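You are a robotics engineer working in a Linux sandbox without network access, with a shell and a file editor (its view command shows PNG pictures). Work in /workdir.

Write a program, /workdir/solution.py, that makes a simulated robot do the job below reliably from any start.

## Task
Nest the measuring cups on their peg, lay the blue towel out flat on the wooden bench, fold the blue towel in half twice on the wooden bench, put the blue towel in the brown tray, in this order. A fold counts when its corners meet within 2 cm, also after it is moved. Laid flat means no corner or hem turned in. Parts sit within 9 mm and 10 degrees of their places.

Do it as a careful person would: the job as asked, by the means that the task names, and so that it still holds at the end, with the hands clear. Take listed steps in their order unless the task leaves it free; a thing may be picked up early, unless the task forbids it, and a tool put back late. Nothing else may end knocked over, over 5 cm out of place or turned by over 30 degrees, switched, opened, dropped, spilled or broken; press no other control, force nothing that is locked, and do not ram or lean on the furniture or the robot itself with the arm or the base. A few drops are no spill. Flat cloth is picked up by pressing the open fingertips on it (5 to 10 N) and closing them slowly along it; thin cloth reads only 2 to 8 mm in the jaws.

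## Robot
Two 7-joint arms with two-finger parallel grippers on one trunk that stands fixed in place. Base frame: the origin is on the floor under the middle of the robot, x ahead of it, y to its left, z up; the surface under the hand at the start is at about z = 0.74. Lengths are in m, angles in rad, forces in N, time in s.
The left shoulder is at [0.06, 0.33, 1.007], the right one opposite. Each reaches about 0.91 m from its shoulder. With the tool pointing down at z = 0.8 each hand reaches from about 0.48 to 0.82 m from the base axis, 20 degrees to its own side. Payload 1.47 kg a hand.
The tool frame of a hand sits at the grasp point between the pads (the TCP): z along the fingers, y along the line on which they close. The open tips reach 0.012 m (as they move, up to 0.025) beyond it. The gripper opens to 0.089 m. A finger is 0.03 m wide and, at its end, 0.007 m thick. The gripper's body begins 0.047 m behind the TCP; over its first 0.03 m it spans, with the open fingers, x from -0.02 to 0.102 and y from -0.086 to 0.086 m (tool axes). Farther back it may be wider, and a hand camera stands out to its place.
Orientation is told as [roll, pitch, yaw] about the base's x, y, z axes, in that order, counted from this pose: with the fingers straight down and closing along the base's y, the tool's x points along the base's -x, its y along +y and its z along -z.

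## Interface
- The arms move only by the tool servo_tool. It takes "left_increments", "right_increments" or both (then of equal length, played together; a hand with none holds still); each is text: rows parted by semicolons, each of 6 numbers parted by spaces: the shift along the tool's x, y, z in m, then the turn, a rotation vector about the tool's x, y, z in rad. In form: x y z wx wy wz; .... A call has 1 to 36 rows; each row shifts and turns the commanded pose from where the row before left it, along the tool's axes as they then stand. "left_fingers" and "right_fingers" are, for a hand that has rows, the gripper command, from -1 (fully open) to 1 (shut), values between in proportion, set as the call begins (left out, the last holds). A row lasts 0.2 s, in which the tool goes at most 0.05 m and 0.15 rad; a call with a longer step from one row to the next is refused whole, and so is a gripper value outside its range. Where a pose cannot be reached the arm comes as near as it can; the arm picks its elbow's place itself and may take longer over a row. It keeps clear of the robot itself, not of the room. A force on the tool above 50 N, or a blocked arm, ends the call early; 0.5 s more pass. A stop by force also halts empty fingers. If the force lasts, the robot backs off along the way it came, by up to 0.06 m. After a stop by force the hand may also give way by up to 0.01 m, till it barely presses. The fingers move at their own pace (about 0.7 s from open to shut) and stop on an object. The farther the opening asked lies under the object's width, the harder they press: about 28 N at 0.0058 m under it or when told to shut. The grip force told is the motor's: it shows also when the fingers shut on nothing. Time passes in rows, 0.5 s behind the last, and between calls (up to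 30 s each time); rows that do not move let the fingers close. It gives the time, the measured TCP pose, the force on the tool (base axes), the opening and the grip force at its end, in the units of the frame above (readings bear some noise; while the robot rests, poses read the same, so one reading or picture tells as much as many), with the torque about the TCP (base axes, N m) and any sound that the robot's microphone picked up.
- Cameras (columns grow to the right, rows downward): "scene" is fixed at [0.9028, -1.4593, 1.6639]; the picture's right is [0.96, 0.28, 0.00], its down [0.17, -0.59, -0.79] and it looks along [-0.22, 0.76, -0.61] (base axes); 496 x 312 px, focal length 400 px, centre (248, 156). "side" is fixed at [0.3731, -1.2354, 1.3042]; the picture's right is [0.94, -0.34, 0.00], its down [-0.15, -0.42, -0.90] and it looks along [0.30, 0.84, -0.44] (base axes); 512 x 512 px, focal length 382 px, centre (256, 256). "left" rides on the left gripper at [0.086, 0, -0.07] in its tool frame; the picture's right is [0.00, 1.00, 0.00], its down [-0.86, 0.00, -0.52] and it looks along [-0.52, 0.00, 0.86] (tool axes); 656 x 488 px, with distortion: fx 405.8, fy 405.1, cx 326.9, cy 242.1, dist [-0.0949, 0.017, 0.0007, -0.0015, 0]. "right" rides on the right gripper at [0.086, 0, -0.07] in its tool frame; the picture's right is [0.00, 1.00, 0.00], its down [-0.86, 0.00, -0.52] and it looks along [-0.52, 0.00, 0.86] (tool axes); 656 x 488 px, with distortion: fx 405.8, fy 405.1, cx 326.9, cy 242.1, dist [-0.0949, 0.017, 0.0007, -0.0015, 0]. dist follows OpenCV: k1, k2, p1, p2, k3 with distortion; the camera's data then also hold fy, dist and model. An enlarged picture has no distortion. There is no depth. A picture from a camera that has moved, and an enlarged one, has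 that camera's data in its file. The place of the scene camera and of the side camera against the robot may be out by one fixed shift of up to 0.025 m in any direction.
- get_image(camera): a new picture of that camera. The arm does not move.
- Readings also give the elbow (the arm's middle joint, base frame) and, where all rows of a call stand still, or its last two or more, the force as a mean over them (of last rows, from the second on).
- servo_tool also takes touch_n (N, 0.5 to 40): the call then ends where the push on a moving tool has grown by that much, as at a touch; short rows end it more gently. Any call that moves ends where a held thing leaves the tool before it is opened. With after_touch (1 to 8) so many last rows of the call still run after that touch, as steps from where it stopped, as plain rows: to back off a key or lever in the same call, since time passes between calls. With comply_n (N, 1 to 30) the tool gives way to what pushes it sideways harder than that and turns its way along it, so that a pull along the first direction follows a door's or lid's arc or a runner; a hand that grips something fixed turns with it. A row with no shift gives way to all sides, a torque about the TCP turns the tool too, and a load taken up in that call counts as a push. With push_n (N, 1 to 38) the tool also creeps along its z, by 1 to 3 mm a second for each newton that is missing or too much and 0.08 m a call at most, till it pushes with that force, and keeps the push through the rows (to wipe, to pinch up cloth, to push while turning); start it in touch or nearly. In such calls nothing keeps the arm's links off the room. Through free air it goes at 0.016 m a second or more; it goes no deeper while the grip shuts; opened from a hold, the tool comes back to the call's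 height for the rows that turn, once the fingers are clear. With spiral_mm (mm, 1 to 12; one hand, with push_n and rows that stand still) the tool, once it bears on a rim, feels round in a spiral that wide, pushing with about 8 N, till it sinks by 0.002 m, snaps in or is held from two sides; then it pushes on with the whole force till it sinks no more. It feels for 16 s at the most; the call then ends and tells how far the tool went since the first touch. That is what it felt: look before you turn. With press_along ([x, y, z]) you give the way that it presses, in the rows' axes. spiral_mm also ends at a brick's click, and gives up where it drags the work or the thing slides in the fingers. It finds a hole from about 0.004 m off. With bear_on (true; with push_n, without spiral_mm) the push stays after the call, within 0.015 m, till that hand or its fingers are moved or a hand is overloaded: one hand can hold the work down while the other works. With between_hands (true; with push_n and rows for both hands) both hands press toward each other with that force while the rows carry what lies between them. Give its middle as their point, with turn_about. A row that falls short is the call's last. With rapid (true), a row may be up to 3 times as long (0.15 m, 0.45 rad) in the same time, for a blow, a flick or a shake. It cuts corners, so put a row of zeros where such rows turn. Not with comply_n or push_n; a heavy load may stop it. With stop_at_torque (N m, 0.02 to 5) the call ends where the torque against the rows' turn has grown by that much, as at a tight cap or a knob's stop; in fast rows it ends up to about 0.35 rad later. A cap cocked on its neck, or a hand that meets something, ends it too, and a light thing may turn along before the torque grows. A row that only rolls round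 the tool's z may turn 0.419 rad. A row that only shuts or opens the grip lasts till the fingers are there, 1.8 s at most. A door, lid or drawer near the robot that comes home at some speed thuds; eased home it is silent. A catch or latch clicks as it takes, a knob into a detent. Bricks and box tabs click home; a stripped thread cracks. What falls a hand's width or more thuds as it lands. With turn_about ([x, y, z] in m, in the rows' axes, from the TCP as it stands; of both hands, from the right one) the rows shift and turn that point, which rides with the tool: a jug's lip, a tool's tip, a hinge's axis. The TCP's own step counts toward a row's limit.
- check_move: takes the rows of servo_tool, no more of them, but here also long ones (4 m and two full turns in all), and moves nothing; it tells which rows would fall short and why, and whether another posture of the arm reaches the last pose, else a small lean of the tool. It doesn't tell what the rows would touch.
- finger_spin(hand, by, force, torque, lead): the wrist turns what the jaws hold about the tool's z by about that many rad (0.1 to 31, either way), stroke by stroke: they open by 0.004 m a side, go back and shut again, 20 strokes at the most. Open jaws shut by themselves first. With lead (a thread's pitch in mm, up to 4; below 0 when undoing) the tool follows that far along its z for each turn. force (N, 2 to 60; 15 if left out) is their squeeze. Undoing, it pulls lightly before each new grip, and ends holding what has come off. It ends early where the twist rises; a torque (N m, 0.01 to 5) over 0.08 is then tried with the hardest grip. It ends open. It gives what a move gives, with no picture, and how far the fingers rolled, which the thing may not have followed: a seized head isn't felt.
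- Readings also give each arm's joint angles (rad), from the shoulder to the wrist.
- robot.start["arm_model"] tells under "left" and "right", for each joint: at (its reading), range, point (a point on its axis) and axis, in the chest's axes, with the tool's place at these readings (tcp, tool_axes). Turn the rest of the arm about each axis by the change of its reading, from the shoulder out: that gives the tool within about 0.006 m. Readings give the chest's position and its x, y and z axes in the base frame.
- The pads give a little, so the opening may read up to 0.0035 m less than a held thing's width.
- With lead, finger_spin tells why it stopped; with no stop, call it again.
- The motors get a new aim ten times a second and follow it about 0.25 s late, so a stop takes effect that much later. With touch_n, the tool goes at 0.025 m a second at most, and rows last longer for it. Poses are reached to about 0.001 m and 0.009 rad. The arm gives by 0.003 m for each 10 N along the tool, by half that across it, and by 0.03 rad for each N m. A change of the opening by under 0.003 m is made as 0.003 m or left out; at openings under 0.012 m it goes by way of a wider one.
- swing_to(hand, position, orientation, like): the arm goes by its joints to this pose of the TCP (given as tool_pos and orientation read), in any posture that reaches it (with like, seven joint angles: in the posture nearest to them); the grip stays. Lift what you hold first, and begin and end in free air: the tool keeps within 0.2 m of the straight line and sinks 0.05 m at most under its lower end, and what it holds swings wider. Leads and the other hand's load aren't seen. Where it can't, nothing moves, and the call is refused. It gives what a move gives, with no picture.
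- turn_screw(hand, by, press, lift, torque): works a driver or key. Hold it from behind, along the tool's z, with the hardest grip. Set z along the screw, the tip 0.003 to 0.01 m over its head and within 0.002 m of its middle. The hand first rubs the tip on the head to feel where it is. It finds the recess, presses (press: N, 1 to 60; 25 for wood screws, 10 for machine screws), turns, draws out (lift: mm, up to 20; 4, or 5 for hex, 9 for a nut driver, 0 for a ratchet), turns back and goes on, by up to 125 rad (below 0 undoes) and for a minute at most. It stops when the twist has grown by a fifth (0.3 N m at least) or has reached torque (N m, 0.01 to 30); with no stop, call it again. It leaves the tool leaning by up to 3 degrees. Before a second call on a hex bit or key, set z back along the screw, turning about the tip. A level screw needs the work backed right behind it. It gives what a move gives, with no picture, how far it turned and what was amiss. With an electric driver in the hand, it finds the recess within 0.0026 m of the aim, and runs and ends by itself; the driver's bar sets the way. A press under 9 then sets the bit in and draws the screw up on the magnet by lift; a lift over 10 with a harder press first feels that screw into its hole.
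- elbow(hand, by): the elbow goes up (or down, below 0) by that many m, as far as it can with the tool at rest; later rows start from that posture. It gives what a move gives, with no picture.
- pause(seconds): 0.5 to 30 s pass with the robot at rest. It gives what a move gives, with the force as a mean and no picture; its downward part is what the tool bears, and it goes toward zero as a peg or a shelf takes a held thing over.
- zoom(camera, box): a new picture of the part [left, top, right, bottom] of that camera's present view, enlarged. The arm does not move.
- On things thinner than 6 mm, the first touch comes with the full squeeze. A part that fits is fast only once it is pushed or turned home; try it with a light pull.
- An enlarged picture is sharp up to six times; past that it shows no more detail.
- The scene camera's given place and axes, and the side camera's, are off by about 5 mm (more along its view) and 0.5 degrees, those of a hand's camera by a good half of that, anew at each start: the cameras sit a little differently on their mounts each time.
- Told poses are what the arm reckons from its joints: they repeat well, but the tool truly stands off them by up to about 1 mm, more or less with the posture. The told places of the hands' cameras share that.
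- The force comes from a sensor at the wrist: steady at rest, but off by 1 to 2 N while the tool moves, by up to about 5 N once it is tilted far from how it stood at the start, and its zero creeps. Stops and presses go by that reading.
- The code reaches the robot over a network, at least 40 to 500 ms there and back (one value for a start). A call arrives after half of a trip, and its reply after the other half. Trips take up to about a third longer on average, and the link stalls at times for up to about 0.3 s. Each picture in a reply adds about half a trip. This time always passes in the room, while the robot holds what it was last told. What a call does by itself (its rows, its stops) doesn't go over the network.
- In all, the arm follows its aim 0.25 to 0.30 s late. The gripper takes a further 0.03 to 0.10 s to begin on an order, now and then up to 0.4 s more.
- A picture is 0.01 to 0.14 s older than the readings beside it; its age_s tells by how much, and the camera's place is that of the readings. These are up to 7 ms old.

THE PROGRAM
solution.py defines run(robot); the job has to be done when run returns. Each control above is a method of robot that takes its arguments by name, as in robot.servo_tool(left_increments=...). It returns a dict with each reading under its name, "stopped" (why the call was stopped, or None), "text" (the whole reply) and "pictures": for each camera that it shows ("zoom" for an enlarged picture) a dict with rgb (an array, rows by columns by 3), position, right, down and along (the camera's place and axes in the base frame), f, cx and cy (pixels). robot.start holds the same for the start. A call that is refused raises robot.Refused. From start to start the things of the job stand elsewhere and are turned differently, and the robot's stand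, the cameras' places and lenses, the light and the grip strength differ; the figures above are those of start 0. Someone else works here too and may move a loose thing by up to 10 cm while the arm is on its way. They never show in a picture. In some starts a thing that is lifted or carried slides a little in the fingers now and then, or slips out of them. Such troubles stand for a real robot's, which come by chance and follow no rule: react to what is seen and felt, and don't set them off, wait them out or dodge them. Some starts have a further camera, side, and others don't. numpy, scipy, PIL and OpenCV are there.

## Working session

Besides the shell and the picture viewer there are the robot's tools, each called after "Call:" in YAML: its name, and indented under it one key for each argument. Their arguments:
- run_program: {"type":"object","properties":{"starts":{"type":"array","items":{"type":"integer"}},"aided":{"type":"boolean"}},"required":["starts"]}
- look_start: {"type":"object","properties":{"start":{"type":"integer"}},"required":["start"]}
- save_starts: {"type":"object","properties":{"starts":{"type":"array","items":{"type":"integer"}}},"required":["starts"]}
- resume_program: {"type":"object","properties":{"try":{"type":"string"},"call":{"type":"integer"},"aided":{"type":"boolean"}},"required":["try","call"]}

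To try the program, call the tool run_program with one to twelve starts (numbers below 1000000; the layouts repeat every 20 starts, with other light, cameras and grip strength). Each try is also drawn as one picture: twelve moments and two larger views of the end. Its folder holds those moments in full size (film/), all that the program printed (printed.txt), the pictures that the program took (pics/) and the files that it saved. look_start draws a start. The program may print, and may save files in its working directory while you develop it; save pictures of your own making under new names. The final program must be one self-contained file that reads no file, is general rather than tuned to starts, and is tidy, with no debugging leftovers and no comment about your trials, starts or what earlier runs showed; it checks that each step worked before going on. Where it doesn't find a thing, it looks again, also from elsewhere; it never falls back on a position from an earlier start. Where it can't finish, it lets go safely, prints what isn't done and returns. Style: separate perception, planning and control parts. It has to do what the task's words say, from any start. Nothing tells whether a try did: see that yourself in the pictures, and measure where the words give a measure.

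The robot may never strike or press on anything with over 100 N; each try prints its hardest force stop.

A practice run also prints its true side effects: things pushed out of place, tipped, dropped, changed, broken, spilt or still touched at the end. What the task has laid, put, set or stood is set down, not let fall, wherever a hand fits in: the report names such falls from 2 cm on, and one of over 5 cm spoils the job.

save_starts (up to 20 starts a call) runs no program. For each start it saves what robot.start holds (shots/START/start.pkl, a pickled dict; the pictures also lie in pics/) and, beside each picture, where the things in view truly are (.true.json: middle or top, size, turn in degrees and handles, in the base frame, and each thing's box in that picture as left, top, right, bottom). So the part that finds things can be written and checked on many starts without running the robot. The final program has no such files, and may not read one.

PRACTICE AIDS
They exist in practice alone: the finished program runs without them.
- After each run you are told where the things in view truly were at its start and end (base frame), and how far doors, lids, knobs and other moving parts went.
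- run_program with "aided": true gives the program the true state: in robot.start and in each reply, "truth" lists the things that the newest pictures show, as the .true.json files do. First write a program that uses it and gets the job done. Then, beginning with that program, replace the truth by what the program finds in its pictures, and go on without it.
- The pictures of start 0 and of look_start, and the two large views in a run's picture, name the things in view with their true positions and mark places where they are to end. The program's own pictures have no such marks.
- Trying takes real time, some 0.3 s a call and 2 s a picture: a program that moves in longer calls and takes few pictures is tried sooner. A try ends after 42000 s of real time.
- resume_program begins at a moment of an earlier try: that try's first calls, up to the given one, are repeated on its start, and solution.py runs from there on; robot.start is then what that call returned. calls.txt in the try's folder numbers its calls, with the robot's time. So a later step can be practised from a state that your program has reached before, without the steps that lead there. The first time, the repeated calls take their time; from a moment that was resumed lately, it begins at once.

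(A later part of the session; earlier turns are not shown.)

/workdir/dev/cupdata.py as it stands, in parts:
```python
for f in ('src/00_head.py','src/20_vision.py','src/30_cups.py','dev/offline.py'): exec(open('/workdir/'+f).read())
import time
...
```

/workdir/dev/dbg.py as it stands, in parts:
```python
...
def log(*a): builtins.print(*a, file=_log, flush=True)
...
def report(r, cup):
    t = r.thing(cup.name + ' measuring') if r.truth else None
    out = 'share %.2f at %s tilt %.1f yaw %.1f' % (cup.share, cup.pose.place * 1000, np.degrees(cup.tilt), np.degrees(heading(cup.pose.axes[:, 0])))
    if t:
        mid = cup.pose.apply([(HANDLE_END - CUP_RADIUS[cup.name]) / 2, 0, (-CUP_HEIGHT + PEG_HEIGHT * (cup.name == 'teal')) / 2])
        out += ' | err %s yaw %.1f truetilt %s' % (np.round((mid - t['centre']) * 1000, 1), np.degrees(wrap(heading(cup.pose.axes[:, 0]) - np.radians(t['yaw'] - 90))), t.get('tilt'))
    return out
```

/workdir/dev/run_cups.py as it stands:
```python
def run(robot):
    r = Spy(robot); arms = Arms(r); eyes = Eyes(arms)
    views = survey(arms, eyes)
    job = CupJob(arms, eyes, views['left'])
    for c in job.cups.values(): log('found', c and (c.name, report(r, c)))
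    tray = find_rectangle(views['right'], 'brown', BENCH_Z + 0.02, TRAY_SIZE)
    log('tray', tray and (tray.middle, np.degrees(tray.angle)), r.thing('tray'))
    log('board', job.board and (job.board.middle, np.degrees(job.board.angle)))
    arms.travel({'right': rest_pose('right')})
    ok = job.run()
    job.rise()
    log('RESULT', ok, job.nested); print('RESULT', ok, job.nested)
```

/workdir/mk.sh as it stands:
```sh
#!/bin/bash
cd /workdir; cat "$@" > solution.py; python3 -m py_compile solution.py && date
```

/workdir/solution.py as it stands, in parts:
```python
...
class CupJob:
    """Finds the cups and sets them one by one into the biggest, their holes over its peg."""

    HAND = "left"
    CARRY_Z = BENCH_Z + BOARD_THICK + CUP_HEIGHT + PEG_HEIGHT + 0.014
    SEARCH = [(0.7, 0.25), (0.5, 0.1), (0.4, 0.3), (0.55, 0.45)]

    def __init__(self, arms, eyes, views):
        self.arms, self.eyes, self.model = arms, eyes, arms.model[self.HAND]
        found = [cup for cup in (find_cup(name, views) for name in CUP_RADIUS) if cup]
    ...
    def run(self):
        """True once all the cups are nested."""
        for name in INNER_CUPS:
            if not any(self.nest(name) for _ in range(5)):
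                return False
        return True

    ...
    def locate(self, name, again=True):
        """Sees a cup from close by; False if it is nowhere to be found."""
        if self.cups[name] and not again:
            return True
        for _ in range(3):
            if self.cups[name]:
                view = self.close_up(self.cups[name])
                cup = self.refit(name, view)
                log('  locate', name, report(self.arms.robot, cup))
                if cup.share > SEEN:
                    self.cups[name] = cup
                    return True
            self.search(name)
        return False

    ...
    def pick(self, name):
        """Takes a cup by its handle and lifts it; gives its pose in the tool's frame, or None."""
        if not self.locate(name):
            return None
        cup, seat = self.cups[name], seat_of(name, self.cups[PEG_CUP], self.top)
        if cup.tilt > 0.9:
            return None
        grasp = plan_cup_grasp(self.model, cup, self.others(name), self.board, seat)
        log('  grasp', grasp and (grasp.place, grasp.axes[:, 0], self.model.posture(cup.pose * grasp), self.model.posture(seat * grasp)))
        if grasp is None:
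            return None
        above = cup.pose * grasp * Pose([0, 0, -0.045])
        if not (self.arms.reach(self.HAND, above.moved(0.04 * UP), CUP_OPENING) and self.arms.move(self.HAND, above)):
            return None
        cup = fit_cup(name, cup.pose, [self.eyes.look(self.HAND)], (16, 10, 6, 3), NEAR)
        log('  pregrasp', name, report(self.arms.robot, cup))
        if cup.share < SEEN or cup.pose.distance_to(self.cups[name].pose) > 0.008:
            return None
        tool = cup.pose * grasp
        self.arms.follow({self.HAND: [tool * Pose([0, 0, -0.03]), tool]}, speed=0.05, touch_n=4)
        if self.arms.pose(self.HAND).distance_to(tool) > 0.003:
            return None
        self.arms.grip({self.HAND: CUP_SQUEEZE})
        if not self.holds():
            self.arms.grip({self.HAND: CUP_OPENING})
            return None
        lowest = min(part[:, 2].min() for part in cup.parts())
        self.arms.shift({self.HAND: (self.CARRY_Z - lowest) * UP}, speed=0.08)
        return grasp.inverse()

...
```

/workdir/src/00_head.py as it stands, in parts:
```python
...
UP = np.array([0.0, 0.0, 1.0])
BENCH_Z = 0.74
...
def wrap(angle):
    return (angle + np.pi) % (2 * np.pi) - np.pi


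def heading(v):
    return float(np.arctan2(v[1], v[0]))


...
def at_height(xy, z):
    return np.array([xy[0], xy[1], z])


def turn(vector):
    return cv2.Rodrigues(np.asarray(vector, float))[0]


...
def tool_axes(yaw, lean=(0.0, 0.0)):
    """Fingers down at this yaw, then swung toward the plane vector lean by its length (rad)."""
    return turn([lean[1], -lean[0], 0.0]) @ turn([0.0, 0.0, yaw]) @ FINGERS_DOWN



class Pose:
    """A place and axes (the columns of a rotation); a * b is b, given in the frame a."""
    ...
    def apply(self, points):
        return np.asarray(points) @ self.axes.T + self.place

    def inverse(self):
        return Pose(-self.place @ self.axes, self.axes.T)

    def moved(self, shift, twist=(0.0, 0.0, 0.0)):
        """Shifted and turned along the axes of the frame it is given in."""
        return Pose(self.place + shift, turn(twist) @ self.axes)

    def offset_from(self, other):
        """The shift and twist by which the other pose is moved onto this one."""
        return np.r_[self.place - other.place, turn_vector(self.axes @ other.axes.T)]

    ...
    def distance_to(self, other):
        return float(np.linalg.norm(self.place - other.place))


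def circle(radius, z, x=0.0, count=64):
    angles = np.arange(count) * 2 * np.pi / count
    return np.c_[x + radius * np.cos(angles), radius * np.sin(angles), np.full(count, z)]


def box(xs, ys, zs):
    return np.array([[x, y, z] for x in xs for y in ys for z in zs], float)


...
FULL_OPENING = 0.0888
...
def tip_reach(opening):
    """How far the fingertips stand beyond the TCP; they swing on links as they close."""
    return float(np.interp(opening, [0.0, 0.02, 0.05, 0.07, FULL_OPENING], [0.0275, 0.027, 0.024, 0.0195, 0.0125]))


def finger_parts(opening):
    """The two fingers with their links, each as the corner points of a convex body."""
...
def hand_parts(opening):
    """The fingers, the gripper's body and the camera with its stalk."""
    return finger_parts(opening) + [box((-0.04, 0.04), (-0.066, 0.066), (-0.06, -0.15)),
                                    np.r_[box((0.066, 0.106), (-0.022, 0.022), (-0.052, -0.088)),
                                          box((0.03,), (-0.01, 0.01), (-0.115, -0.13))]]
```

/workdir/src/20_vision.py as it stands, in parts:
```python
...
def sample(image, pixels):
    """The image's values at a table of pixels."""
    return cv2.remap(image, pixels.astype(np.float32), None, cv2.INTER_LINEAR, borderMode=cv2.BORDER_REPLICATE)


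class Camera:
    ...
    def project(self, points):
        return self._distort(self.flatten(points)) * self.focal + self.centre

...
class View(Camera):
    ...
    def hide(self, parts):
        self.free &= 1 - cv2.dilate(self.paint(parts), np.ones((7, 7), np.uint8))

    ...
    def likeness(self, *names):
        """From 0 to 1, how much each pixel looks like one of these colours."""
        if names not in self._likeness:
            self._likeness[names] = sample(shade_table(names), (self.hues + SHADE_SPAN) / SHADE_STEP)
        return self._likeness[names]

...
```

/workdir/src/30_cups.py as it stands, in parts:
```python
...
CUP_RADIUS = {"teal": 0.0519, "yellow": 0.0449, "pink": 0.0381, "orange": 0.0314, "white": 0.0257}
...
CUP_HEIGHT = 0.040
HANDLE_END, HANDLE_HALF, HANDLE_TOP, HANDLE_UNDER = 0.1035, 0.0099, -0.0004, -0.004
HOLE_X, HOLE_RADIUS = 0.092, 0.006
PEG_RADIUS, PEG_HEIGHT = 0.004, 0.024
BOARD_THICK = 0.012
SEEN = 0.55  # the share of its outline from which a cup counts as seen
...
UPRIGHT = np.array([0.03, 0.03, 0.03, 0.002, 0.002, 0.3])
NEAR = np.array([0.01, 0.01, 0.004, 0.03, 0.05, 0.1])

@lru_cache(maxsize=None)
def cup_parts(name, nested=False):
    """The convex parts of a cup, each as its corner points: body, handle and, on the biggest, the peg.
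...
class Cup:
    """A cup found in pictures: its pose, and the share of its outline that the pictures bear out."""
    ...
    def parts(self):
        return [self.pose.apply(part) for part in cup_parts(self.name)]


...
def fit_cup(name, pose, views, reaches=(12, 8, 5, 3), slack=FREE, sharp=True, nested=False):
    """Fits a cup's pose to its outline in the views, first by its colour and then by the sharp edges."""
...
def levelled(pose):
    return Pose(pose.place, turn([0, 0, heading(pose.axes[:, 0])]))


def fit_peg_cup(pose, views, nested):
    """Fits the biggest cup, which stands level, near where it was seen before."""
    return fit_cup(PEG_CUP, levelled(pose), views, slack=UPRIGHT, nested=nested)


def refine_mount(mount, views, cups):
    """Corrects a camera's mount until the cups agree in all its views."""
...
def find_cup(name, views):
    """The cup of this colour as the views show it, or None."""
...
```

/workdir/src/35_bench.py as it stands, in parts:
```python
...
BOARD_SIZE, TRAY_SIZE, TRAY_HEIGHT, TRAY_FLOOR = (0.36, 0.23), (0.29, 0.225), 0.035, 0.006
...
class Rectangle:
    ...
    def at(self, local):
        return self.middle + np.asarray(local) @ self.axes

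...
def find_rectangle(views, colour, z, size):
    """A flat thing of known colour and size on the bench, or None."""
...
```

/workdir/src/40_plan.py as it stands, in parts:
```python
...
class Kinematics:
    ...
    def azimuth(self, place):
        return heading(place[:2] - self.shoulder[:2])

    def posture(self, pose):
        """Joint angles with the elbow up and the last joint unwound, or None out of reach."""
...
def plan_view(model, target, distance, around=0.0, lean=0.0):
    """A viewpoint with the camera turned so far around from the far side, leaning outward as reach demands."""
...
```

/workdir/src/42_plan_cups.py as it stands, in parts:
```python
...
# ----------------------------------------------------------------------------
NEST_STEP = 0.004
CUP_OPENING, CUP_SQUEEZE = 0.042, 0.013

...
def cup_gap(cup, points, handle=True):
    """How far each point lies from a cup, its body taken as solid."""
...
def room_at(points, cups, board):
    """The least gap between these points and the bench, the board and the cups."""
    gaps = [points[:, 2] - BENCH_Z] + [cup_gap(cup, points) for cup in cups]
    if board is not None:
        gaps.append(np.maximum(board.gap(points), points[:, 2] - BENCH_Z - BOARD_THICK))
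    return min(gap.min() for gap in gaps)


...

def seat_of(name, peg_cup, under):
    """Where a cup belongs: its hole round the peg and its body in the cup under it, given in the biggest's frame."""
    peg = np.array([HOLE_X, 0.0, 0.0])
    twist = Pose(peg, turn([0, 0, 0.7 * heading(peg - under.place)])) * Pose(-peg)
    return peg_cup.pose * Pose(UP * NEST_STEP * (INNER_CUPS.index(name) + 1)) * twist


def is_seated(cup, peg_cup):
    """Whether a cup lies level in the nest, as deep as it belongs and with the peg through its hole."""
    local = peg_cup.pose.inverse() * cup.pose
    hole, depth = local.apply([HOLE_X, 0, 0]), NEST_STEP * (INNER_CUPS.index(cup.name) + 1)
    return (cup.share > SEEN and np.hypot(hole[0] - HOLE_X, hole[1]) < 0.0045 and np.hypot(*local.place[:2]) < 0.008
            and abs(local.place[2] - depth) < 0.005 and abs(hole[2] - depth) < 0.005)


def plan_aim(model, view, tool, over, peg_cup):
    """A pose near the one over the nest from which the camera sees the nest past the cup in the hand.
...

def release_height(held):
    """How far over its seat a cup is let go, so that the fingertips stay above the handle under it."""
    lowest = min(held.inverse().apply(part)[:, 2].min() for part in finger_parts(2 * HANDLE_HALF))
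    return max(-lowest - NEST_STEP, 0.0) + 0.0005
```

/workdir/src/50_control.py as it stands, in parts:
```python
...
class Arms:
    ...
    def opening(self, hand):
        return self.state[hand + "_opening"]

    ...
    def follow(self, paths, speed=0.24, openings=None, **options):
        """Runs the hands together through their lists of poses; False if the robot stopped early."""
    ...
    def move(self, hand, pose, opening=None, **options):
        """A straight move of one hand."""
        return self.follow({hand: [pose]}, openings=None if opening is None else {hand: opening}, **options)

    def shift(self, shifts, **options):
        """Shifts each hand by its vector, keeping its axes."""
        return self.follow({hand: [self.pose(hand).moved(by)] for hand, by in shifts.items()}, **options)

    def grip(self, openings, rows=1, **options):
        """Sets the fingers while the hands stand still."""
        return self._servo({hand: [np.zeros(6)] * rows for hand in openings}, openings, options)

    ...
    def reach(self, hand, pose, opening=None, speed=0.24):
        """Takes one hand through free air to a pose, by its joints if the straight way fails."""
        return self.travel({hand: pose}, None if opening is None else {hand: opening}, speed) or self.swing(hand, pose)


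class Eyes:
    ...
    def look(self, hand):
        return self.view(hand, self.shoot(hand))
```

View /workdir/tmp/a.png

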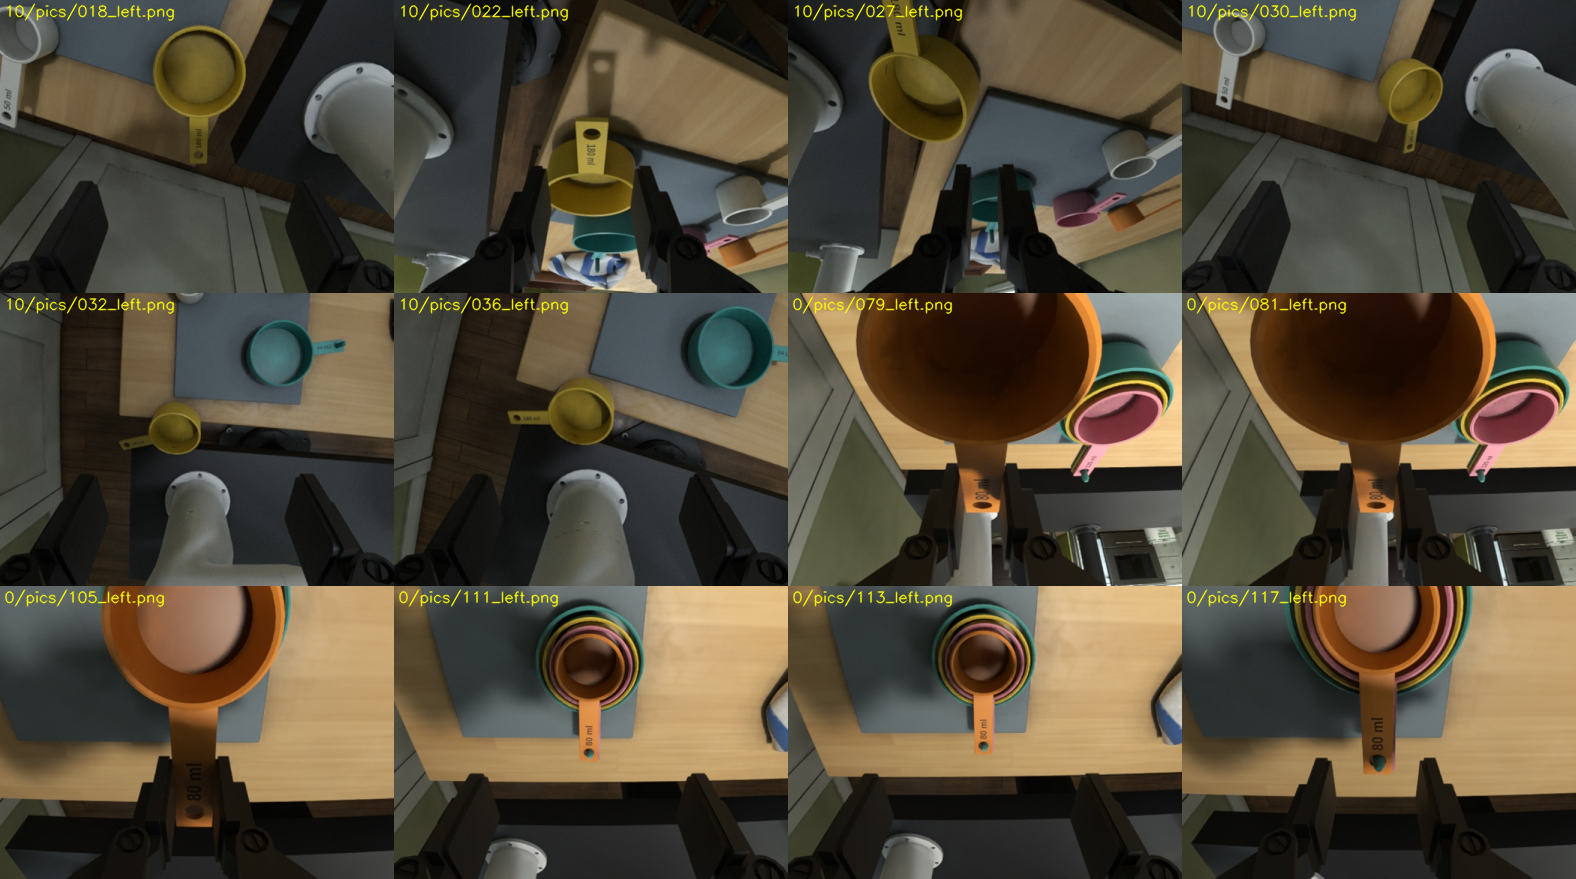

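```bash
cd /workdir; python3 - <<'EOF'
p='src/42_plan_cups.py'; s=open(p).read()
s=s.replace("NEST_STEP = 0.004\nCUP_OPENING, CUP_SQUEEZE = 0.042, 0.013","NEST_STEP = 0.005\nCARRY_Z = BENCH_Z + BOARD_THICK + CUP_HEIGHT + PEG_HEIGHT + 0.01\nSLACK_OPENING = 0.022")
a=s.index("@lru_cache(maxsize=None)\ndef hand_points"); b=s.index("def seat_of")
s=s[:a]+'''def filled(parts):
    """Points all over and through these convex bodies."""
    shares = np.linspace(0, 1, 6)[:, None, None, None]
    return np.unique(np.concatenate([(shares * part[:, None] + (1 - shares) * part[None]).reshape(-1, 3)
                                     for part in parts]).round(4), axis=0)


@lru_cache(maxsize=None)
def hand_points(opening):
    return filled(hand_parts(opening))


class Hold:
    """A way to hold a cup: the tool's pose in the cup's frame, and the width between the pads."""

    def __init__(self, tool, width):
        self.tool, self.width = tool, width
        self.opening = min(width + SLACK_OPENING, FULL_OPENING)


def handle_holds(name):
    """Holds on the edges of a cup's handle, each with its drawback."""
    for along in np.linspace(CUP_RADIUS[name] + 0.021, 0.082, 4):
        for yaw in (0.0, np.pi):
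            for pitch in (0.0, 0.2, -0.2, 0.4, -0.4):
                for depth in (0.009, 0.0065):
                    axes = tool_axes(yaw, (pitch, 0.0))
                    tips = np.array([along, 0.0, 0.008 * abs(pitch) - depth])
                    yield (Hold(Pose(tips - tip_reach(0.02) * axes[:, 2], axes), 2 * HANDLE_HALF),
                           1.5 * abs(pitch) + 200 * (0.009 - depth) + 4 * abs(along - 0.068) + 0.15 * (yaw > 0))


def body_holds(name):
    """Holds across a cup's body that slant in past its mouth, each with its drawback."""
    width = 2 * CUP_RADIUS[name]
    for around in np.radians(np.arange(0, 360, 10)):
        for slant in (0.6, 0.8, 1.0, -0.6, -0.8, -1.0):
            for depth, past in ((0.016, 0.010), (0.022, 0.010), (0.022, 0.005), (0.027, 0.005)):
                axes = turn([0, 0, around]) @ tool_axes(0.0, (slant, 0.0))
                tips = np.array([0.0, 0.0, -depth]) + past * axes[:, 2]
                yield Hold(Pose(tips - tip_reach(width) * axes[:, 2], axes), width), abs(abs(slant) - 0.75) + 60 * (0.01 - past)


def plan_hold(model, cup, holds, others, board, goal=None):
    """The best of the holds that has room and is in reach, also with the cup at its goal; or None."""
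    rated = []
    for hold, drawback in holds:
        points = (cup.pose * hold.tool).apply(hand_points(hold.opening))
        room = min(room_at(points, others, board), cup_gap(cup, points, hold.width > 0.03).min() + 0.002)
        if room > 0.0005:
            rated.append((drawback + 150 * max(0.006 - room, 0), hold))
    best, least = None, np.inf
    for drawback, hold in sorted(rated, key=lambda entry: entry[0]):
        if drawback >= least:
            break
        strain = max(model.strain(pose * hold.tool) for pose in (cup.pose, goal or cup.pose))
        cost = drawback + 0.2 * strain + 8 * max(strain - 1.03, 0)
        if cost < least:
            best, least = hold, cost
    return best


def plan_lift(cup, hold, others, board):
    """The tool's way up to carrying height; where there is room it leads in over the board at once."""
    points = np.concatenate(cup.parts() + [(cup.pose * hold.tool).apply(hand_points(hold.opening))])
    rise, first = (CARRY_Z - points[:, 2].min()) * UP, 0.016 * UP
    inward = at_height(board.middle - cup.pose.place[:2], 0.0) if board else np.zeros(3)
    ways = [(first + share * inward, rise + share * inward) for share in (0.4, 0.3, 0.2, 0.1)]
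    for low, high in ways:
        if all(room_at(points + first + share * (low - first), others, None) > 0.008 for share in (0.3, 0.6, 1.0)):
            return [(cup.pose * hold.tool).moved(by) for by in (first, low, high)]
    return [(cup.pose * hold.tool).moved(rise)]


def plan_set_down(model, name, hold, others, board):
    """A pose in which a held cup can be stood on a free part of the board, or None."""
    points = np.concatenate(cup_parts(name) + [hold.tool.apply(hand_points(hold.opening))])
    spans = board.size / 2 - CUP_RADIUS[name] - 0.01
    spots = board.at(box(np.linspace(-spans[0], spans[0], 7), np.linspace(-spans[1], spans[1], 4), (0,))[:, :2])
    best, least = None, 1.2
    for spot in spots:
        outward = model.azimuth(spot) - heading(hold.tool.axes[:, 2])
        for yaw in outward + np.arange(0, 6, np.pi / 3):
            pose = Pose(at_height(spot, BENCH_Z + BOARD_THICK + CUP_HEIGHT), turn([0, 0, yaw]))
            cramped = 20 * max(0.04 - min([1.0] + [cup_gap(cup, pose.apply(points)).min() for cup in others]), 0)
            if cramped < min(0.7, least) and (cost := cramped + model.strain(pose * hold.tool)) < least:
                best, least = pose, cost
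    return best


'''+s[b:]
s=s.replace('''def release_height(held):
    """How far over its seat a cup is let go, so that the fingertips stay above the handle under it."""
    lowest = min(held.inverse().apply(part)[:, 2].min() for part in finger_parts(2 * HANDLE_HALF))
    return max(-lowest - NEST_STEP, 0.0) + 0.0005''','''def release_height(hold):
    """How far over its seat a cup is let go, so that the fingertips stay above the handle under it."""
    lowest = min(hold.tool.apply(part)[:, 2].min() for part in finger_parts(hold.width))
    return max(-lowest - NEST_STEP, 0.0) + 0.0005''')
open(p,'w').write(s)

p='src/30_cups.py'; s=open(p).read()
s=s.replace('''def fit_peg_cup(pose, views, nested):
    """Fits the biggest cup, which stands level, near where it was seen before."""
    return fit_cup(PEG_CUP, levelled(pose), views, slack=UPRIGHT, nested=nested)
''','''def fit_peg_cup(pose, view, inner):
    """Fits the biggest cup, which stands level with the inner cups in it, near where it was seen before."""
    view.hide([cup.pose.apply(cup_parts(cup.name, True)[0]) for cup in inner])
    return fit_cup(PEG_CUP, levelled(pose), [view], slack=UPRIGHT, nested=bool(inner))


def peg_shows(view, peg_cup):
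    """Whether the peg's tip is in plain sight, with no handle lying on it."""
    tip = peg_cup.pose.apply(circle(0.0015, PEG_HEIGHT - 0.003, HOLE_X, 8))
    return sample(view.likeness(PEG_CUP), view.project(tip)[None]).mean() > 0.5
''')
open(p,'w').write(s)
EOF
cat > src/60_cupjob.py <<'EOF'


# ----------------------------------------------------------------------------
# Control: the cups
# ----------------------------------------------------------------------------
class CupJob:
    """Finds the cups and sets them one by one into the biggest, their holes over its peg."""

    HAND = "left"
    SEARCH = [(0.7, 0.25), (0.5, 0.1), (0.42, 0.3), (0.55, 0.45)]

    def __init__(self, arms, eyes, views):
        self.arms, self.eyes, self.model = arms, eyes, arms.model[self.HAND]
        found = [cup for cup in (find_cup(name, views) for name in CUP_RADIUS) if cup]
        if found:
            refine_mount(eyes.mounts[self.HAND], views, found)
        self.cups = {name: find_cup(name, views) for name in CUP_RADIUS}
        self.board = find_rectangle(views, "grey", BENCH_Z + BOARD_THICK, BOARD_SIZE)
        self.nested = {}  # the poses of the cups in the nest, in the frame of the biggest
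        self.hold = None

    def run(self):
        """True once all the cups are nested."""
        done = all(any(self.nest(name) for _ in range(6)) for name in INNER_CUPS)
        self.rise()
        return done

    def nest(self, name):
        if not ((self.cups[PEG_CUP] or self.locate(PEG_CUP)) and self.locate(name)):
            return False
        cup = self.cups[name]
        if np.linalg.norm((cup.pose.place - self.cups[PEG_CUP].pose.place)[:2]) < 0.02 and self.check(name):
            return True
        if cup.tilt > 0.9:
            if self.pick(name, body_holds(name)):
                self.set_down(name)
            return False
        if not self.pick(name, handle_holds(name), self.seat(name)):
            return False
        if self.insert(name):
            return self.check(name)
        self.set_down(name)
        return False

    def seat(self, name):
        return seat_of(name, self.cups[PEG_CUP], [Pose(), *self.nested.values()][-1])

    def others(self, name):
        return [cup for cup in self.cups.values() if cup and cup.name != name]

    # Looking

    def rise(self):
        low = CARRY_Z + 0.04 - self.arms.place(self.HAND)[2]
        if low > 0.002:
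            self.arms.shift({self.HAND: low * UP}, speed=0.12)

    def look_from(self, pose):
        self.rise()
        self.arms.reach(self.HAND, pose, None if self.hold else FULL_OPENING)
        view = self.eyes.look(self.HAND)
        if self.hold:
            view.hide([self.arms.pose(self.HAND).apply(part) for part in self.held_parts])
        return view

    def close_up(self, cup):
        middle, along = cup.pose.apply([0.025, 0, 0]), heading(cup.pose.axes[:, 0])
        around = min((wrap(along + half - self.model.azimuth(middle)) for half in (0, np.pi)), key=abs)
        return self.look_from(plan_view(self.model, middle, 0.25, around))

    def place_nest(self, pose):
        self.cups[PEG_CUP] = Cup(PEG_CUP, pose)
        self.cups.update({name: Cup(name, pose * local) for name, local in self.nested.items()})

    def refit(self, name, view):
        """Fits a cup where it was last seen; False if the view does not show it there."""
        if name == PEG_CUP:
            cup = fit_peg_cup(self.cups[name].pose, view, [self.cups[inner] for inner in self.nested])
        else:
            cup = fit_cup(name, self.cups[name].pose, [view])
        log('  refit', name, report(self.arms.robot, cup))
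        if cup.share > SEEN:
            self.cups[name] = cup
            self.place_nest(self.cups[PEG_CUP].pose)
        return cup.share > SEEN

    def search(self, name):
        """Looks for a cup from higher up, first where it was last seen and then all about; the nest by its top cup."""
        top, local = [(name, Pose()), *(self.nested.items() if name == PEG_CUP else [])][-1]
        views = []
        for place in [cup.pose.place for cup in [self.cups[name]] if cup] + self.SEARCH:
            views.append(self.look_from(plan_view(self.model, at_height(place, BENCH_Z), 0.45, lean=0.37)))
            cup = find_cup(top, views[-2:])
            log('  search', top, cup and report(self.arms.robot, cup))
            if cup:
                self.place_nest(levelled(cup.pose) * local.inverse()) if name == PEG_CUP else self.cups.update({name: cup})
                return True
        return False

    def locate(self, name):
        """Sees a cup from close by; False if it is nowhere to be found."""
        for _ in range(3):
            if self.cups[name] and self.refit(name, self.close_up(self.cups[name])):
                return True
            if not self.search(name):
                break
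        return False

    def see_held(self, name):
        """Finds how the cup now lies in the fingers; gives the view with that cup hidden, or None if it is lost."""
        if not self.holds():
            return None
        view, tool = self.eyes.look(self.HAND), self.arms.pose(self.HAND)
        cup = fit_cup(name, tool * self.hold.tool.inverse(), [view], (40, 25, 15, 8, 4), NEAR)
        log('  held', name, 'change', (cup.pose.inverse() * tool).offset_from(self.hold.tool) * 1000, report(self.arms.robot, cup))
        if cup.share > SEEN:
            self.hold = Hold(cup.pose.inverse() * tool, self.hold.width)
        self.held_parts = [self.hold.tool.inverse().apply(part) for part in cup_parts(name)]
        view.hide(cup.parts())
        self.cups[name] = Cup(name, Pose(at_height(cup.pose.place, BENCH_Z + CUP_HEIGHT + 0.006), cup.pose.axes))
        return view

    def check(self, name):
        """Looks whether a cup sits in its place in the nest."""
        view = self.close_up(self.cups[PEG_CUP])
        cup = fit_cup(name, self.seat(name), [view], (5, 3), NEAR, nested=True)
        peg_cup = fit_peg_cup(self.cups[PEG_CUP].pose, view, [cup] + [self.cups[inner] for inner in self.nested])
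        log('  check', report(self.arms.robot, peg_cup), '\n       ', report(self.arms.robot, cup), '\n        local', (peg_cup.pose.inverse() * cup.pose).offset_from(Pose()) * 1000, is_seated(cup, peg_cup), peg_shows(view, peg_cup))
        if peg_cup.share < SEEN:
            self.locate(PEG_CUP)
        if peg_cup.share < SEEN or not (is_seated(cup, peg_cup) and peg_shows(view, peg_cup)):
            return False
        self.nested[name] = peg_cup.pose.inverse() * cup.pose
        self.place_nest(peg_cup.pose)
        return True

    # Handling

    def holds(self):
        if self.hold and abs(self.arms.opening(self.HAND) - self.hold.width) > 0.005:
            self.let_go()
        return self.hold is not None

    def let_go(self, by=0.012):
        self.arms.grip({self.HAND: self.hold.width + by})
        self.hold = None

    def pick(self, name, holds, goal=None):
        """Takes a cup by the best of these holds and lifts it."""
        hold = plan_hold(self.model, self.cups[name], holds, self.others(name), self.board, goal)
        log('  hold', hold and (hold.tool.place, hold.tool.axes[:, 0], hold.tool.axes[:, 2], self.model.posture(self.cups[name].pose * hold.tool)))
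        if hold is None:
            return False
        before = self.cups[name].pose * hold.tool * Pose([0, 0, -0.045])
        if not self.arms.reach(self.HAND, before.moved(0.04 * UP), hold.opening):
            return False
        self.arms.move(self.HAND, before)
        cup = fit_cup(name, self.cups[name].pose, [self.eyes.look(self.HAND)], (16, 10, 6, 3), NEAR)
        log('  pregrasp', name, report(self.arms.robot, cup))
        if cup.share < SEEN or cup.pose.distance_to(self.cups[name].pose) > 0.008:
            return False
        tool = cup.pose * hold.tool
        self.arms.follow({self.HAND: [tool * Pose([0, 0, -0.03]), tool]}, speed=0.05, touch_n=4)
        if self.arms.pose(self.HAND).distance_to(tool) > 0.003:
            self.arms.move(self.HAND, before)
            return False
        self.arms.grip({self.HAND: hold.width - 0.008})
        self.hold = hold
        if self.holds():
            self.arms.follow({self.HAND: plan_lift(cup, hold, self.others(name), self.board)}, speed=0.08)
        return self.holds()

    def insert(self, name):
        """Carries the cup in the hand to the nest and lets it go just over its seat."""
        def tool_at(height):
            return self.seat(name) * Pose(height * UP) * self.hold.tool

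        clear = CUP_HEIGHT + 0.004
        for _ in range(4):
            view = self.see_held(name)
            if view is None:
                return False
            aim = plan_aim(self.model, view, self.arms.pose(self.HAND), tool_at(clear), self.cups[PEG_CUP])
            self.arms.reach(self.HAND, aim, speed=0.15)
            view = self.see_held(name)
            if view is None or not (self.refit(PEG_CUP, view) or self.search(PEG_CUP) and False):
                continue
            self.arms.follow({self.HAND: [tool_at(clear + 0.025), tool_at(clear)]}, speed=0.12)
            if self.see_held(name) is None:
                return False
            down = tool_at(release_height(self.hold))
            self.arms.follow({self.HAND: [tool_at(clear), down]}, speed=0.03, touch_n=2.5)
            if self.holds() and self.arms.pose(self.HAND).distance_to(down) > 0.004:
                self.arms.shift({self.HAND: 0.06 * UP}, speed=0.08)
                continue
            if self.hold:
                self.let_go()
            self.cups[name] = Cup(name, self.seat(name))
            return True
        return False

    def set_down(self, name):
        """Stands the cup in the hand, if there is one, on a free part of the board."""
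        if self.see_held(name) is None:
            return
        pose = self.board and plan_set_down(self.model, name, self.hold, self.others(name), self.board)
        tool = pose * self.hold.tool if pose else self.arms.pose(self.HAND).moved(-0.1 * UP)
        self.arms.shift({self.HAND: 0.04 * UP})
        self.arms.reach(self.HAND, tool.moved(0.11 * UP), speed=0.15)
        self.arms.follow({self.HAND: [tool.moved(0.02 * UP), tool.moved(-0.002 * UP)]}, touch_n=2)
        if self.holds():
            self.cups[name] = Cup(name, self.arms.pose(self.HAND) * self.hold.tool.inverse())
            self.let_go(SLACK_OPENING)
            self.arms.move(self.HAND, self.arms.pose(self.HAND) * Pose([0, 0, -0.06]), speed=0.08)
EOF
python3 - <<'EOF'
p='/workdir/src/60_cupjob.py'; s=open(p).read()
s=s.replace("""            if view is None or not (self.refit(PEG_CUP, view) or self.search(PEG_CUP) and False):
                continue
""","""            if view is None:
                return False
            if not self.refit(PEG_CUP, view):
                self.search(PEG_CUP)
                continue
""")
s=s.replace("        self.hold = None\n\n    def run","        self.hold, self.held_parts = None, []\n\n    def run")
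open(p,'w').write(s)
EOF
sed -i 's/    job.rise()//' dev/run_cups.py
./mk.sh src/00* src/20* src/30* src/35* src/40* src/42* src/50* src/60* src/90* dev/dbg.py dev/run_cups.py
```

```text
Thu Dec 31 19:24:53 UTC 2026
```

Call:
run_program:
  starts: [0,2,3,5,9,10]
  aided: true

```text
start 0: the program ran to its end; ended at 194 s after 125 calls; force stops 0; side effects: none; picture: runs/011_start0/film.png
truly, at the start (base frame, m): teal measuring cup middle [0.438, 0.175, 0.784], turned -91.0 degrees; yellow measuring cup middle [0.403, 0.354, 0.772], turned -114.0 degrees; pink measuring cup middle [0.585, 0.193, 0.772], turned 179.0 degrees; orange measuring cup middle [0.678, 0.066, 0.756], turned 1.0 degrees; white measuring cup middle [0.668, 0.331, 0.772], turned 101.0 degrees; blue towel middle [0.412, -0.174, 0.765], its own corners [[0.491, -0.258, 0.741], [0.449, -0.118, 0.76], [0.411, -0.122, 0.815], [0.359, -0.29, 0.742]], 22% lying open; wooden bench top [0.665, -0.16, 0.74], turned -90.0 degrees; linen tray top [0.472, -0.551, 0.746], turned -80.0 degrees; cup board middle [0.535, 0.232, 0.746], turned -91.0 degrees
truly, at the end (base frame, m): teal measuring cup middle [0.438, 0.175, 0.784], turned -91.0 degrees; yellow measuring cup middle [0.433, 0.175, 0.777], turned -91.0 degrees; pink measuring cup middle [0.429, 0.176, 0.782], turned -91.0 degrees; orange measuring cup middle [0.427, 0.175, 0.787], turned -91.0 degrees; white measuring cup middle [0.425, 0.175, 0.792], turned -92.0 degrees; blue towel middle [0.412, -0.174, 0.765], its own corners [[0.491, -0.258, 0.741], [0.449, -0.118, 0.76], [0.411, -0.122, 0.815], [0.359, -0.29, 0.742]], 22% lying open; wooden bench top [0.665, -0.16, 0.74], turned -90.0 degrees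; linen tray top [0.472, -0.551, 0.746], turned -80.0 degrees; cup board middle [0.535, 0.232, 0.746], turned -91.0 degrees; brown tray middle [0.472, -0.551, 0.757], turned -80.0 degrees
RESULT True {'yellow': <<run_path>.Pose object at 0x7f40336ff590>, 'pink': <<run_path>.Pose object at 0x7f40336e6390>, 'orange': <<run_path>.Pose object at 0x7f40336fdc10>, 'white': <<run_path>.Pose object at 0x7f40336ff230>}

start 2: the program ran to its end; ended at 127 s after 84 calls; force stops 0; side effects: none; picture: runs/011_start2/film.png
truly, at the start (base frame, m): teal measuring cup middle [0.344, 0.186, 0.784], turned -90.0 degrees; yellow measuring cup middle [0.354, 0.348, 0.772], turned 158.0 degrees; pink measuring cup middle [0.491, 0.205, 0.772], turned 180.0 degrees; orange measuring cup middle [0.602, 0.197, 0.772], turned 23.0 degrees; white measuring cup middle [0.57, 0.346, 0.772], turned 124.0 degrees; blue towel middle [0.403, -0.055, 0.761], its own corners [[0.498, -0.135, 0.741], [0.423, 0.003, 0.752], [0.448, -0.01, 0.762], [0.335, -0.171, 0.742]], 27% lying open; wooden bench top [0.615, -0.11, 0.74], turned -90.0 degrees; linen tray top [0.424, -0.418, 0.746], turned -94.0 degrees; cup board middle [0.441, 0.244, 0.746], turned -90.0 degrees; brown tray middle [0.424, -0.418, 0.757], turned -94.0 degrees
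truly, at the end (base frame, m): teal measuring cup middle [0.343, 0.186, 0.784], turned -90.0 degrees; yellow measuring cup middle [0.338, 0.188, 0.777], turned -90.0 degrees; pink measuring cup middle [0.335, 0.186, 0.782], turned -89.0 degrees; orange measuring cup middle [0.332, 0.186, 0.787], turned -91.0 degrees; white measuring cup middle [0.329, 0.185, 0.792], turned -90.0 degrees; blue towel middle [0.403, -0.055, 0.761], its own corners [[0.498, -0.135, 0.741], [0.423, 0.003, 0.752], [0.448, -0.01, 0.762], [0.335, -0.171, 0.742]], 27% lying open; wooden bench top [0.615, -0.11, 0.74], turned -90.0 degrees; linen tray top [0.424, -0.418, 0.746], turned -94.0 degrees; cup board middle [0.441, 0.244, 0.746], turned -90.0 degrees; brown tray middle [0.424, -0.418, 0.757], turned -94.0 degrees
RESULT True {'yellow': <<run_path>.Pose object at 0x7f05d32e97f0>, 'pink': <<run_path>.Pose object at 0x7f05d32eb650>, 'orange': <<run_path>.Pose object at 0x7f05d32cadb0>, 'white': <<run_path>.Pose object at 0x7f05d331de50>}

start 3: the program ran to its end; ended at 153 s after 84 calls; force stops 0; side effects: none; picture: runs/011_start3/film.png
truly, at the start (base frame, m): teal measuring cup middle [0.407, 0.136, 0.784], turned -15.0 degrees; yellow measuring cup middle [0.496, 0.399, 0.768], turned 101.0 degrees; pink measuring cup middle [0.535, 0.227, 0.772], turned -180.0 degrees; orange measuring cup middle [0.712, 0.135, 0.756], turned 69.0 degrees; white measuring cup middle [0.661, 0.321, 0.772], turned 21.0 degrees; blue towel middle [0.475, -0.034, 0.759], its own corners [[0.553, -0.141, 0.741], [0.515, 0.031, 0.741], [0.579, 0.073, 0.76], [0.318, -0.08, 0.741]], 33% lying open; wooden bench top [0.665, -0.11, 0.74], turned -90.0 degrees;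 linen tray top [0.472, -0.387, 0.746], turned -108.0 degrees; cup board middle [0.485, 0.265, 0.746], turned -90.0 degrees; brown tray middle [0.472, -0.387, 0.757], turned -108.0 degrees
truly, at the end (base frame, m): teal measuring cup middle [0.407, 0.135, 0.784], turned -15.0 degrees; yellow measuring cup middle [0.406, 0.131, 0.777], turned -15.0 degrees; pink measuring cup middle [0.405, 0.129, 0.782], turned -15.0 degrees; orange measuring cup middle [0.405, 0.125, 0.787], turned -16.0 degrees; white measuring cup middle [0.404, 0.122, 0.792], turned -16.0 degrees; blue towel middle [0.475, -0.034, 0.759], its own corners [[0.553, -0.141, 0.741], [0.515, 0.031, 0.741], [0.579, 0.073, 0.76], [0.318, -0.08, 0.741]], 33% lying open; wooden bench top [0.665, -0.11, 0.74], turned -90.0 degrees; linen tray top [0.472, -0.387, 0.746], turned -108.0 degrees; cup board middle [0.485, 0.265, 0.746], turned -90.0 degrees; brown tray middle [0.472, -0.387, 0.757], turned -108.0 degrees
RESULT True {'yellow': <<run_path>.Pose object at 0x7f9526e315b0>, 'pink': <<run_path>.Pose object at 0x7f9526e32b70>, 'orange': <<run_path>.Pose object at 0x7f9526e79910>, 'white': <<run_path>.Pose object at 0x7f9526e4bdd0>}

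start 5: the program ran to its end; ended at 167 s after 105 calls; force stops 0; side effects: none; picture: runs/011_start5/film.png
truly, at the start (base frame, m): teal measuring cup middle [0.367, 0.225, 0.784], turned -28.0 degrees; yellow measuring cup middle [0.42, 0.469, 0.772], turned 180.0 degrees; pink measuring cup middle [0.514, 0.297, 0.772], turned 175.0 degrees; orange measuring cup middle [0.704, 0.246, 0.757], turned 71.0 degrees; white measuring cup middle [0.582, 0.455, 0.772], turned 111.0 degrees; blue towel middle [0.445, -0.039, 0.761], its own corners [[0.532, -0.132, 0.741], [0.459, 0.016, 0.741], [0.516, 0.082, 0.755], [0.341, -0.14, 0.741]], 29% lying open; wooden bench top [0.615, -0.06, 0.74], turned -90.0 degrees; linen tray top [0.395, -0.432, 0.746], turned -91.0 degrees; cup board middle [0.468, 0.34, 0.746], turned -95.0 degrees
truly, at the end (base frame, m): teal measuring cup middle [0.366, 0.226, 0.784], turned -29.0 degrees; yellow measuring cup middle [0.365, 0.222, 0.777], turned -31.0 degrees; pink measuring cup middle [0.362, 0.219, 0.782], turned -30.0 degrees; orange measuring cup middle [0.36, 0.217, 0.787], turned -28.0 degrees; white measuring cup middle [0.359, 0.214, 0.792], turned -29.0 degrees; blue towel middle [0.445, -0.039, 0.761], its own corners [[0.532, -0.132, 0.741], [0.459, 0.016, 0.741], [0.516, 0.082, 0.755], [0.341, -0.14, 0.741]], 29% lying open; wooden bench top [0.615, -0.06, 0.74], turned -90.0 degrees; linen tray top [0.395, -0.432, 0.746], turned -91.0 degrees; cup board middle [0.468, 0.34, 0.746], turned -95.0 degrees; brown tray middle [0.395, -0.432, 0.757], turned -91.0 degrees
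RESULT True {'yellow': <<run_path>.Pose object at 0x7f3e8af4ec90>, 'pink': <<run_path>.Pose object at 0x7f3e8af1b530>, 'orange': <<run_path>.Pose object at 0x7f3e8af1acf0>, 'white': <<run_path>.Pose object at 0x7f3e8af33f50>}

start 9: the program ran to its end; ended at 159 s after 102 calls; force stops 0; side effects: none; picture: runs/011_start9/film.png
truly, at the start (base frame, m): teal measuring cup middle [0.313, 0.208, 0.784], turned -72.0 degrees; yellow measuring cup middle [0.353, 0.383, 0.772], turned -106.0 degrees; pink measuring cup middle [0.5, 0.227, 0.772], turned 177.0 degrees; orange measuring cup middle [0.645, 0.184, 0.772], turned 65.0 degrees; white measuring cup middle [0.531, 0.425, 0.759], turned -168.0 degrees; blue towel middle [0.495, -0.078, 0.762], its own corners [[0.562, -0.194, 0.741], [0.517, -0.029, 0.741], [0.559, -0.059, 0.788], [0.37, -0.167, 0.741]], 29% lying open; wooden bench top [0.615, -0.11, 0.74], turned -90.0 degrees; linen tray top [0.407, -0.401, 0.746], turned -79.0 degrees; cup board middle [0.452, 0.268, 0.746], turned -93.0 degrees
truly, at the end (base frame, m): teal measuring cup middle [0.313, 0.208, 0.784], turned -72.0 degrees; yellow measuring cup middle [0.308, 0.207, 0.777], turned -72.0 degrees; pink measuring cup middle [0.305, 0.205, 0.782], turned -73.0 degrees; orange measuring cup middle [0.302, 0.203, 0.787], turned -73.0 degrees; white measuring cup middle [0.531, 0.425, 0.759], turned -168.0 degrees; blue towel middle [0.495, -0.078, 0.762], its own corners [[0.562, -0.194, 0.741], [0.517, -0.029, 0.741], [0.559, -0.059, 0.788], [0.37, -0.167, 0.741]], 29% lying open; wooden bench top [0.615, -0.11, 0.74], turned -90.0 degrees; linen tray top [0.407, -0.401, 0.746], turned -79.0 degrees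; cup board middle [0.452, 0.268, 0.746], turned -93.0 degrees; brown tray middle [0.407, -0.401, 0.757], turned -79.0 degrees
RESULT False {'yellow': <<run_path>.Pose object at 0x7fa15834f7d0>, 'pink': <<run_path>.Pose object at 0x7fa15834c950>, 'orange': <<run_path>.Pose object at 0x7fa15834e810>}

start 10: the program ran to its end; ended at 177 s after 85 calls; force stops 0; side effects: none; picture: runs/011_start10/film.png
truly, at the start (base frame, m): teal measuring cup middle [0.348, 0.191, 0.784], turned 13.0 degrees; yellow measuring cup middle [0.253, 0.378, 0.772], turned -159.0 degrees; pink measuring cup middle [0.49, 0.241, 0.772], turned -178.0 degrees; orange measuring cup middle [0.651, 0.224, 0.762], turned 150.0 degrees; white measuring cup middle [0.445, 0.413, 0.772], turned 175.0 degrees; blue towel middle [0.452, -0.117, 0.761], its own corners [[0.57, -0.157, 0.741], [0.447, -0.048, 0.748], [0.479, -0.055, 0.776], [0.416, -0.251, 0.742]], 26% lying open; wooden bench top [0.615, -0.11, 0.74], turned -90.0 degrees; linen tray top [0.425, -0.451, 0.746], turned -79.0 degrees; cup board middle [0.439, 0.279, 0.746], turned -88.0 degrees; brown tray middle [0.425, -0.451, 0.757], turned -79.0 degrees
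truly, at the end (base frame, m): teal measuring cup middle [0.348, 0.19, 0.784], turned 13.0 degrees; yellow measuring cup middle [0.349, 0.186, 0.777], turned 13.0 degrees; pink measuring cup middle [0.351, 0.183, 0.782], turned 13.0 degrees; orange measuring cup middle [0.651, 0.224, 0.762], turned 150.0 degrees; white measuring cup middle [0.444, 0.414, 0.772], turned 176.0 degrees; blue towel middle [0.452, -0.117, 0.761], its own corners [[0.57, -0.157, 0.741], [0.447, -0.048, 0.748], [0.479, -0.055, 0.776], [0.416, -0.251, 0.742]], 26% lying open; wooden bench top [0.615, -0.11, 0.74], turned -90.0 degrees; linen tray top [0.425, -0.451, 0.746], turned -79.0 degrees; cup board middle [0.439, 0.279, 0.746], turned -88.0 degrees; brown tray middle [0.425, -0.451, 0.757], turned -79.0 degrees
RESULT False {'yellow': <<run_path>.Pose object at 0x7f77c20a3770>, 'pink': <<run_path>.Pose object at 0x7f77c20faf30>}
```

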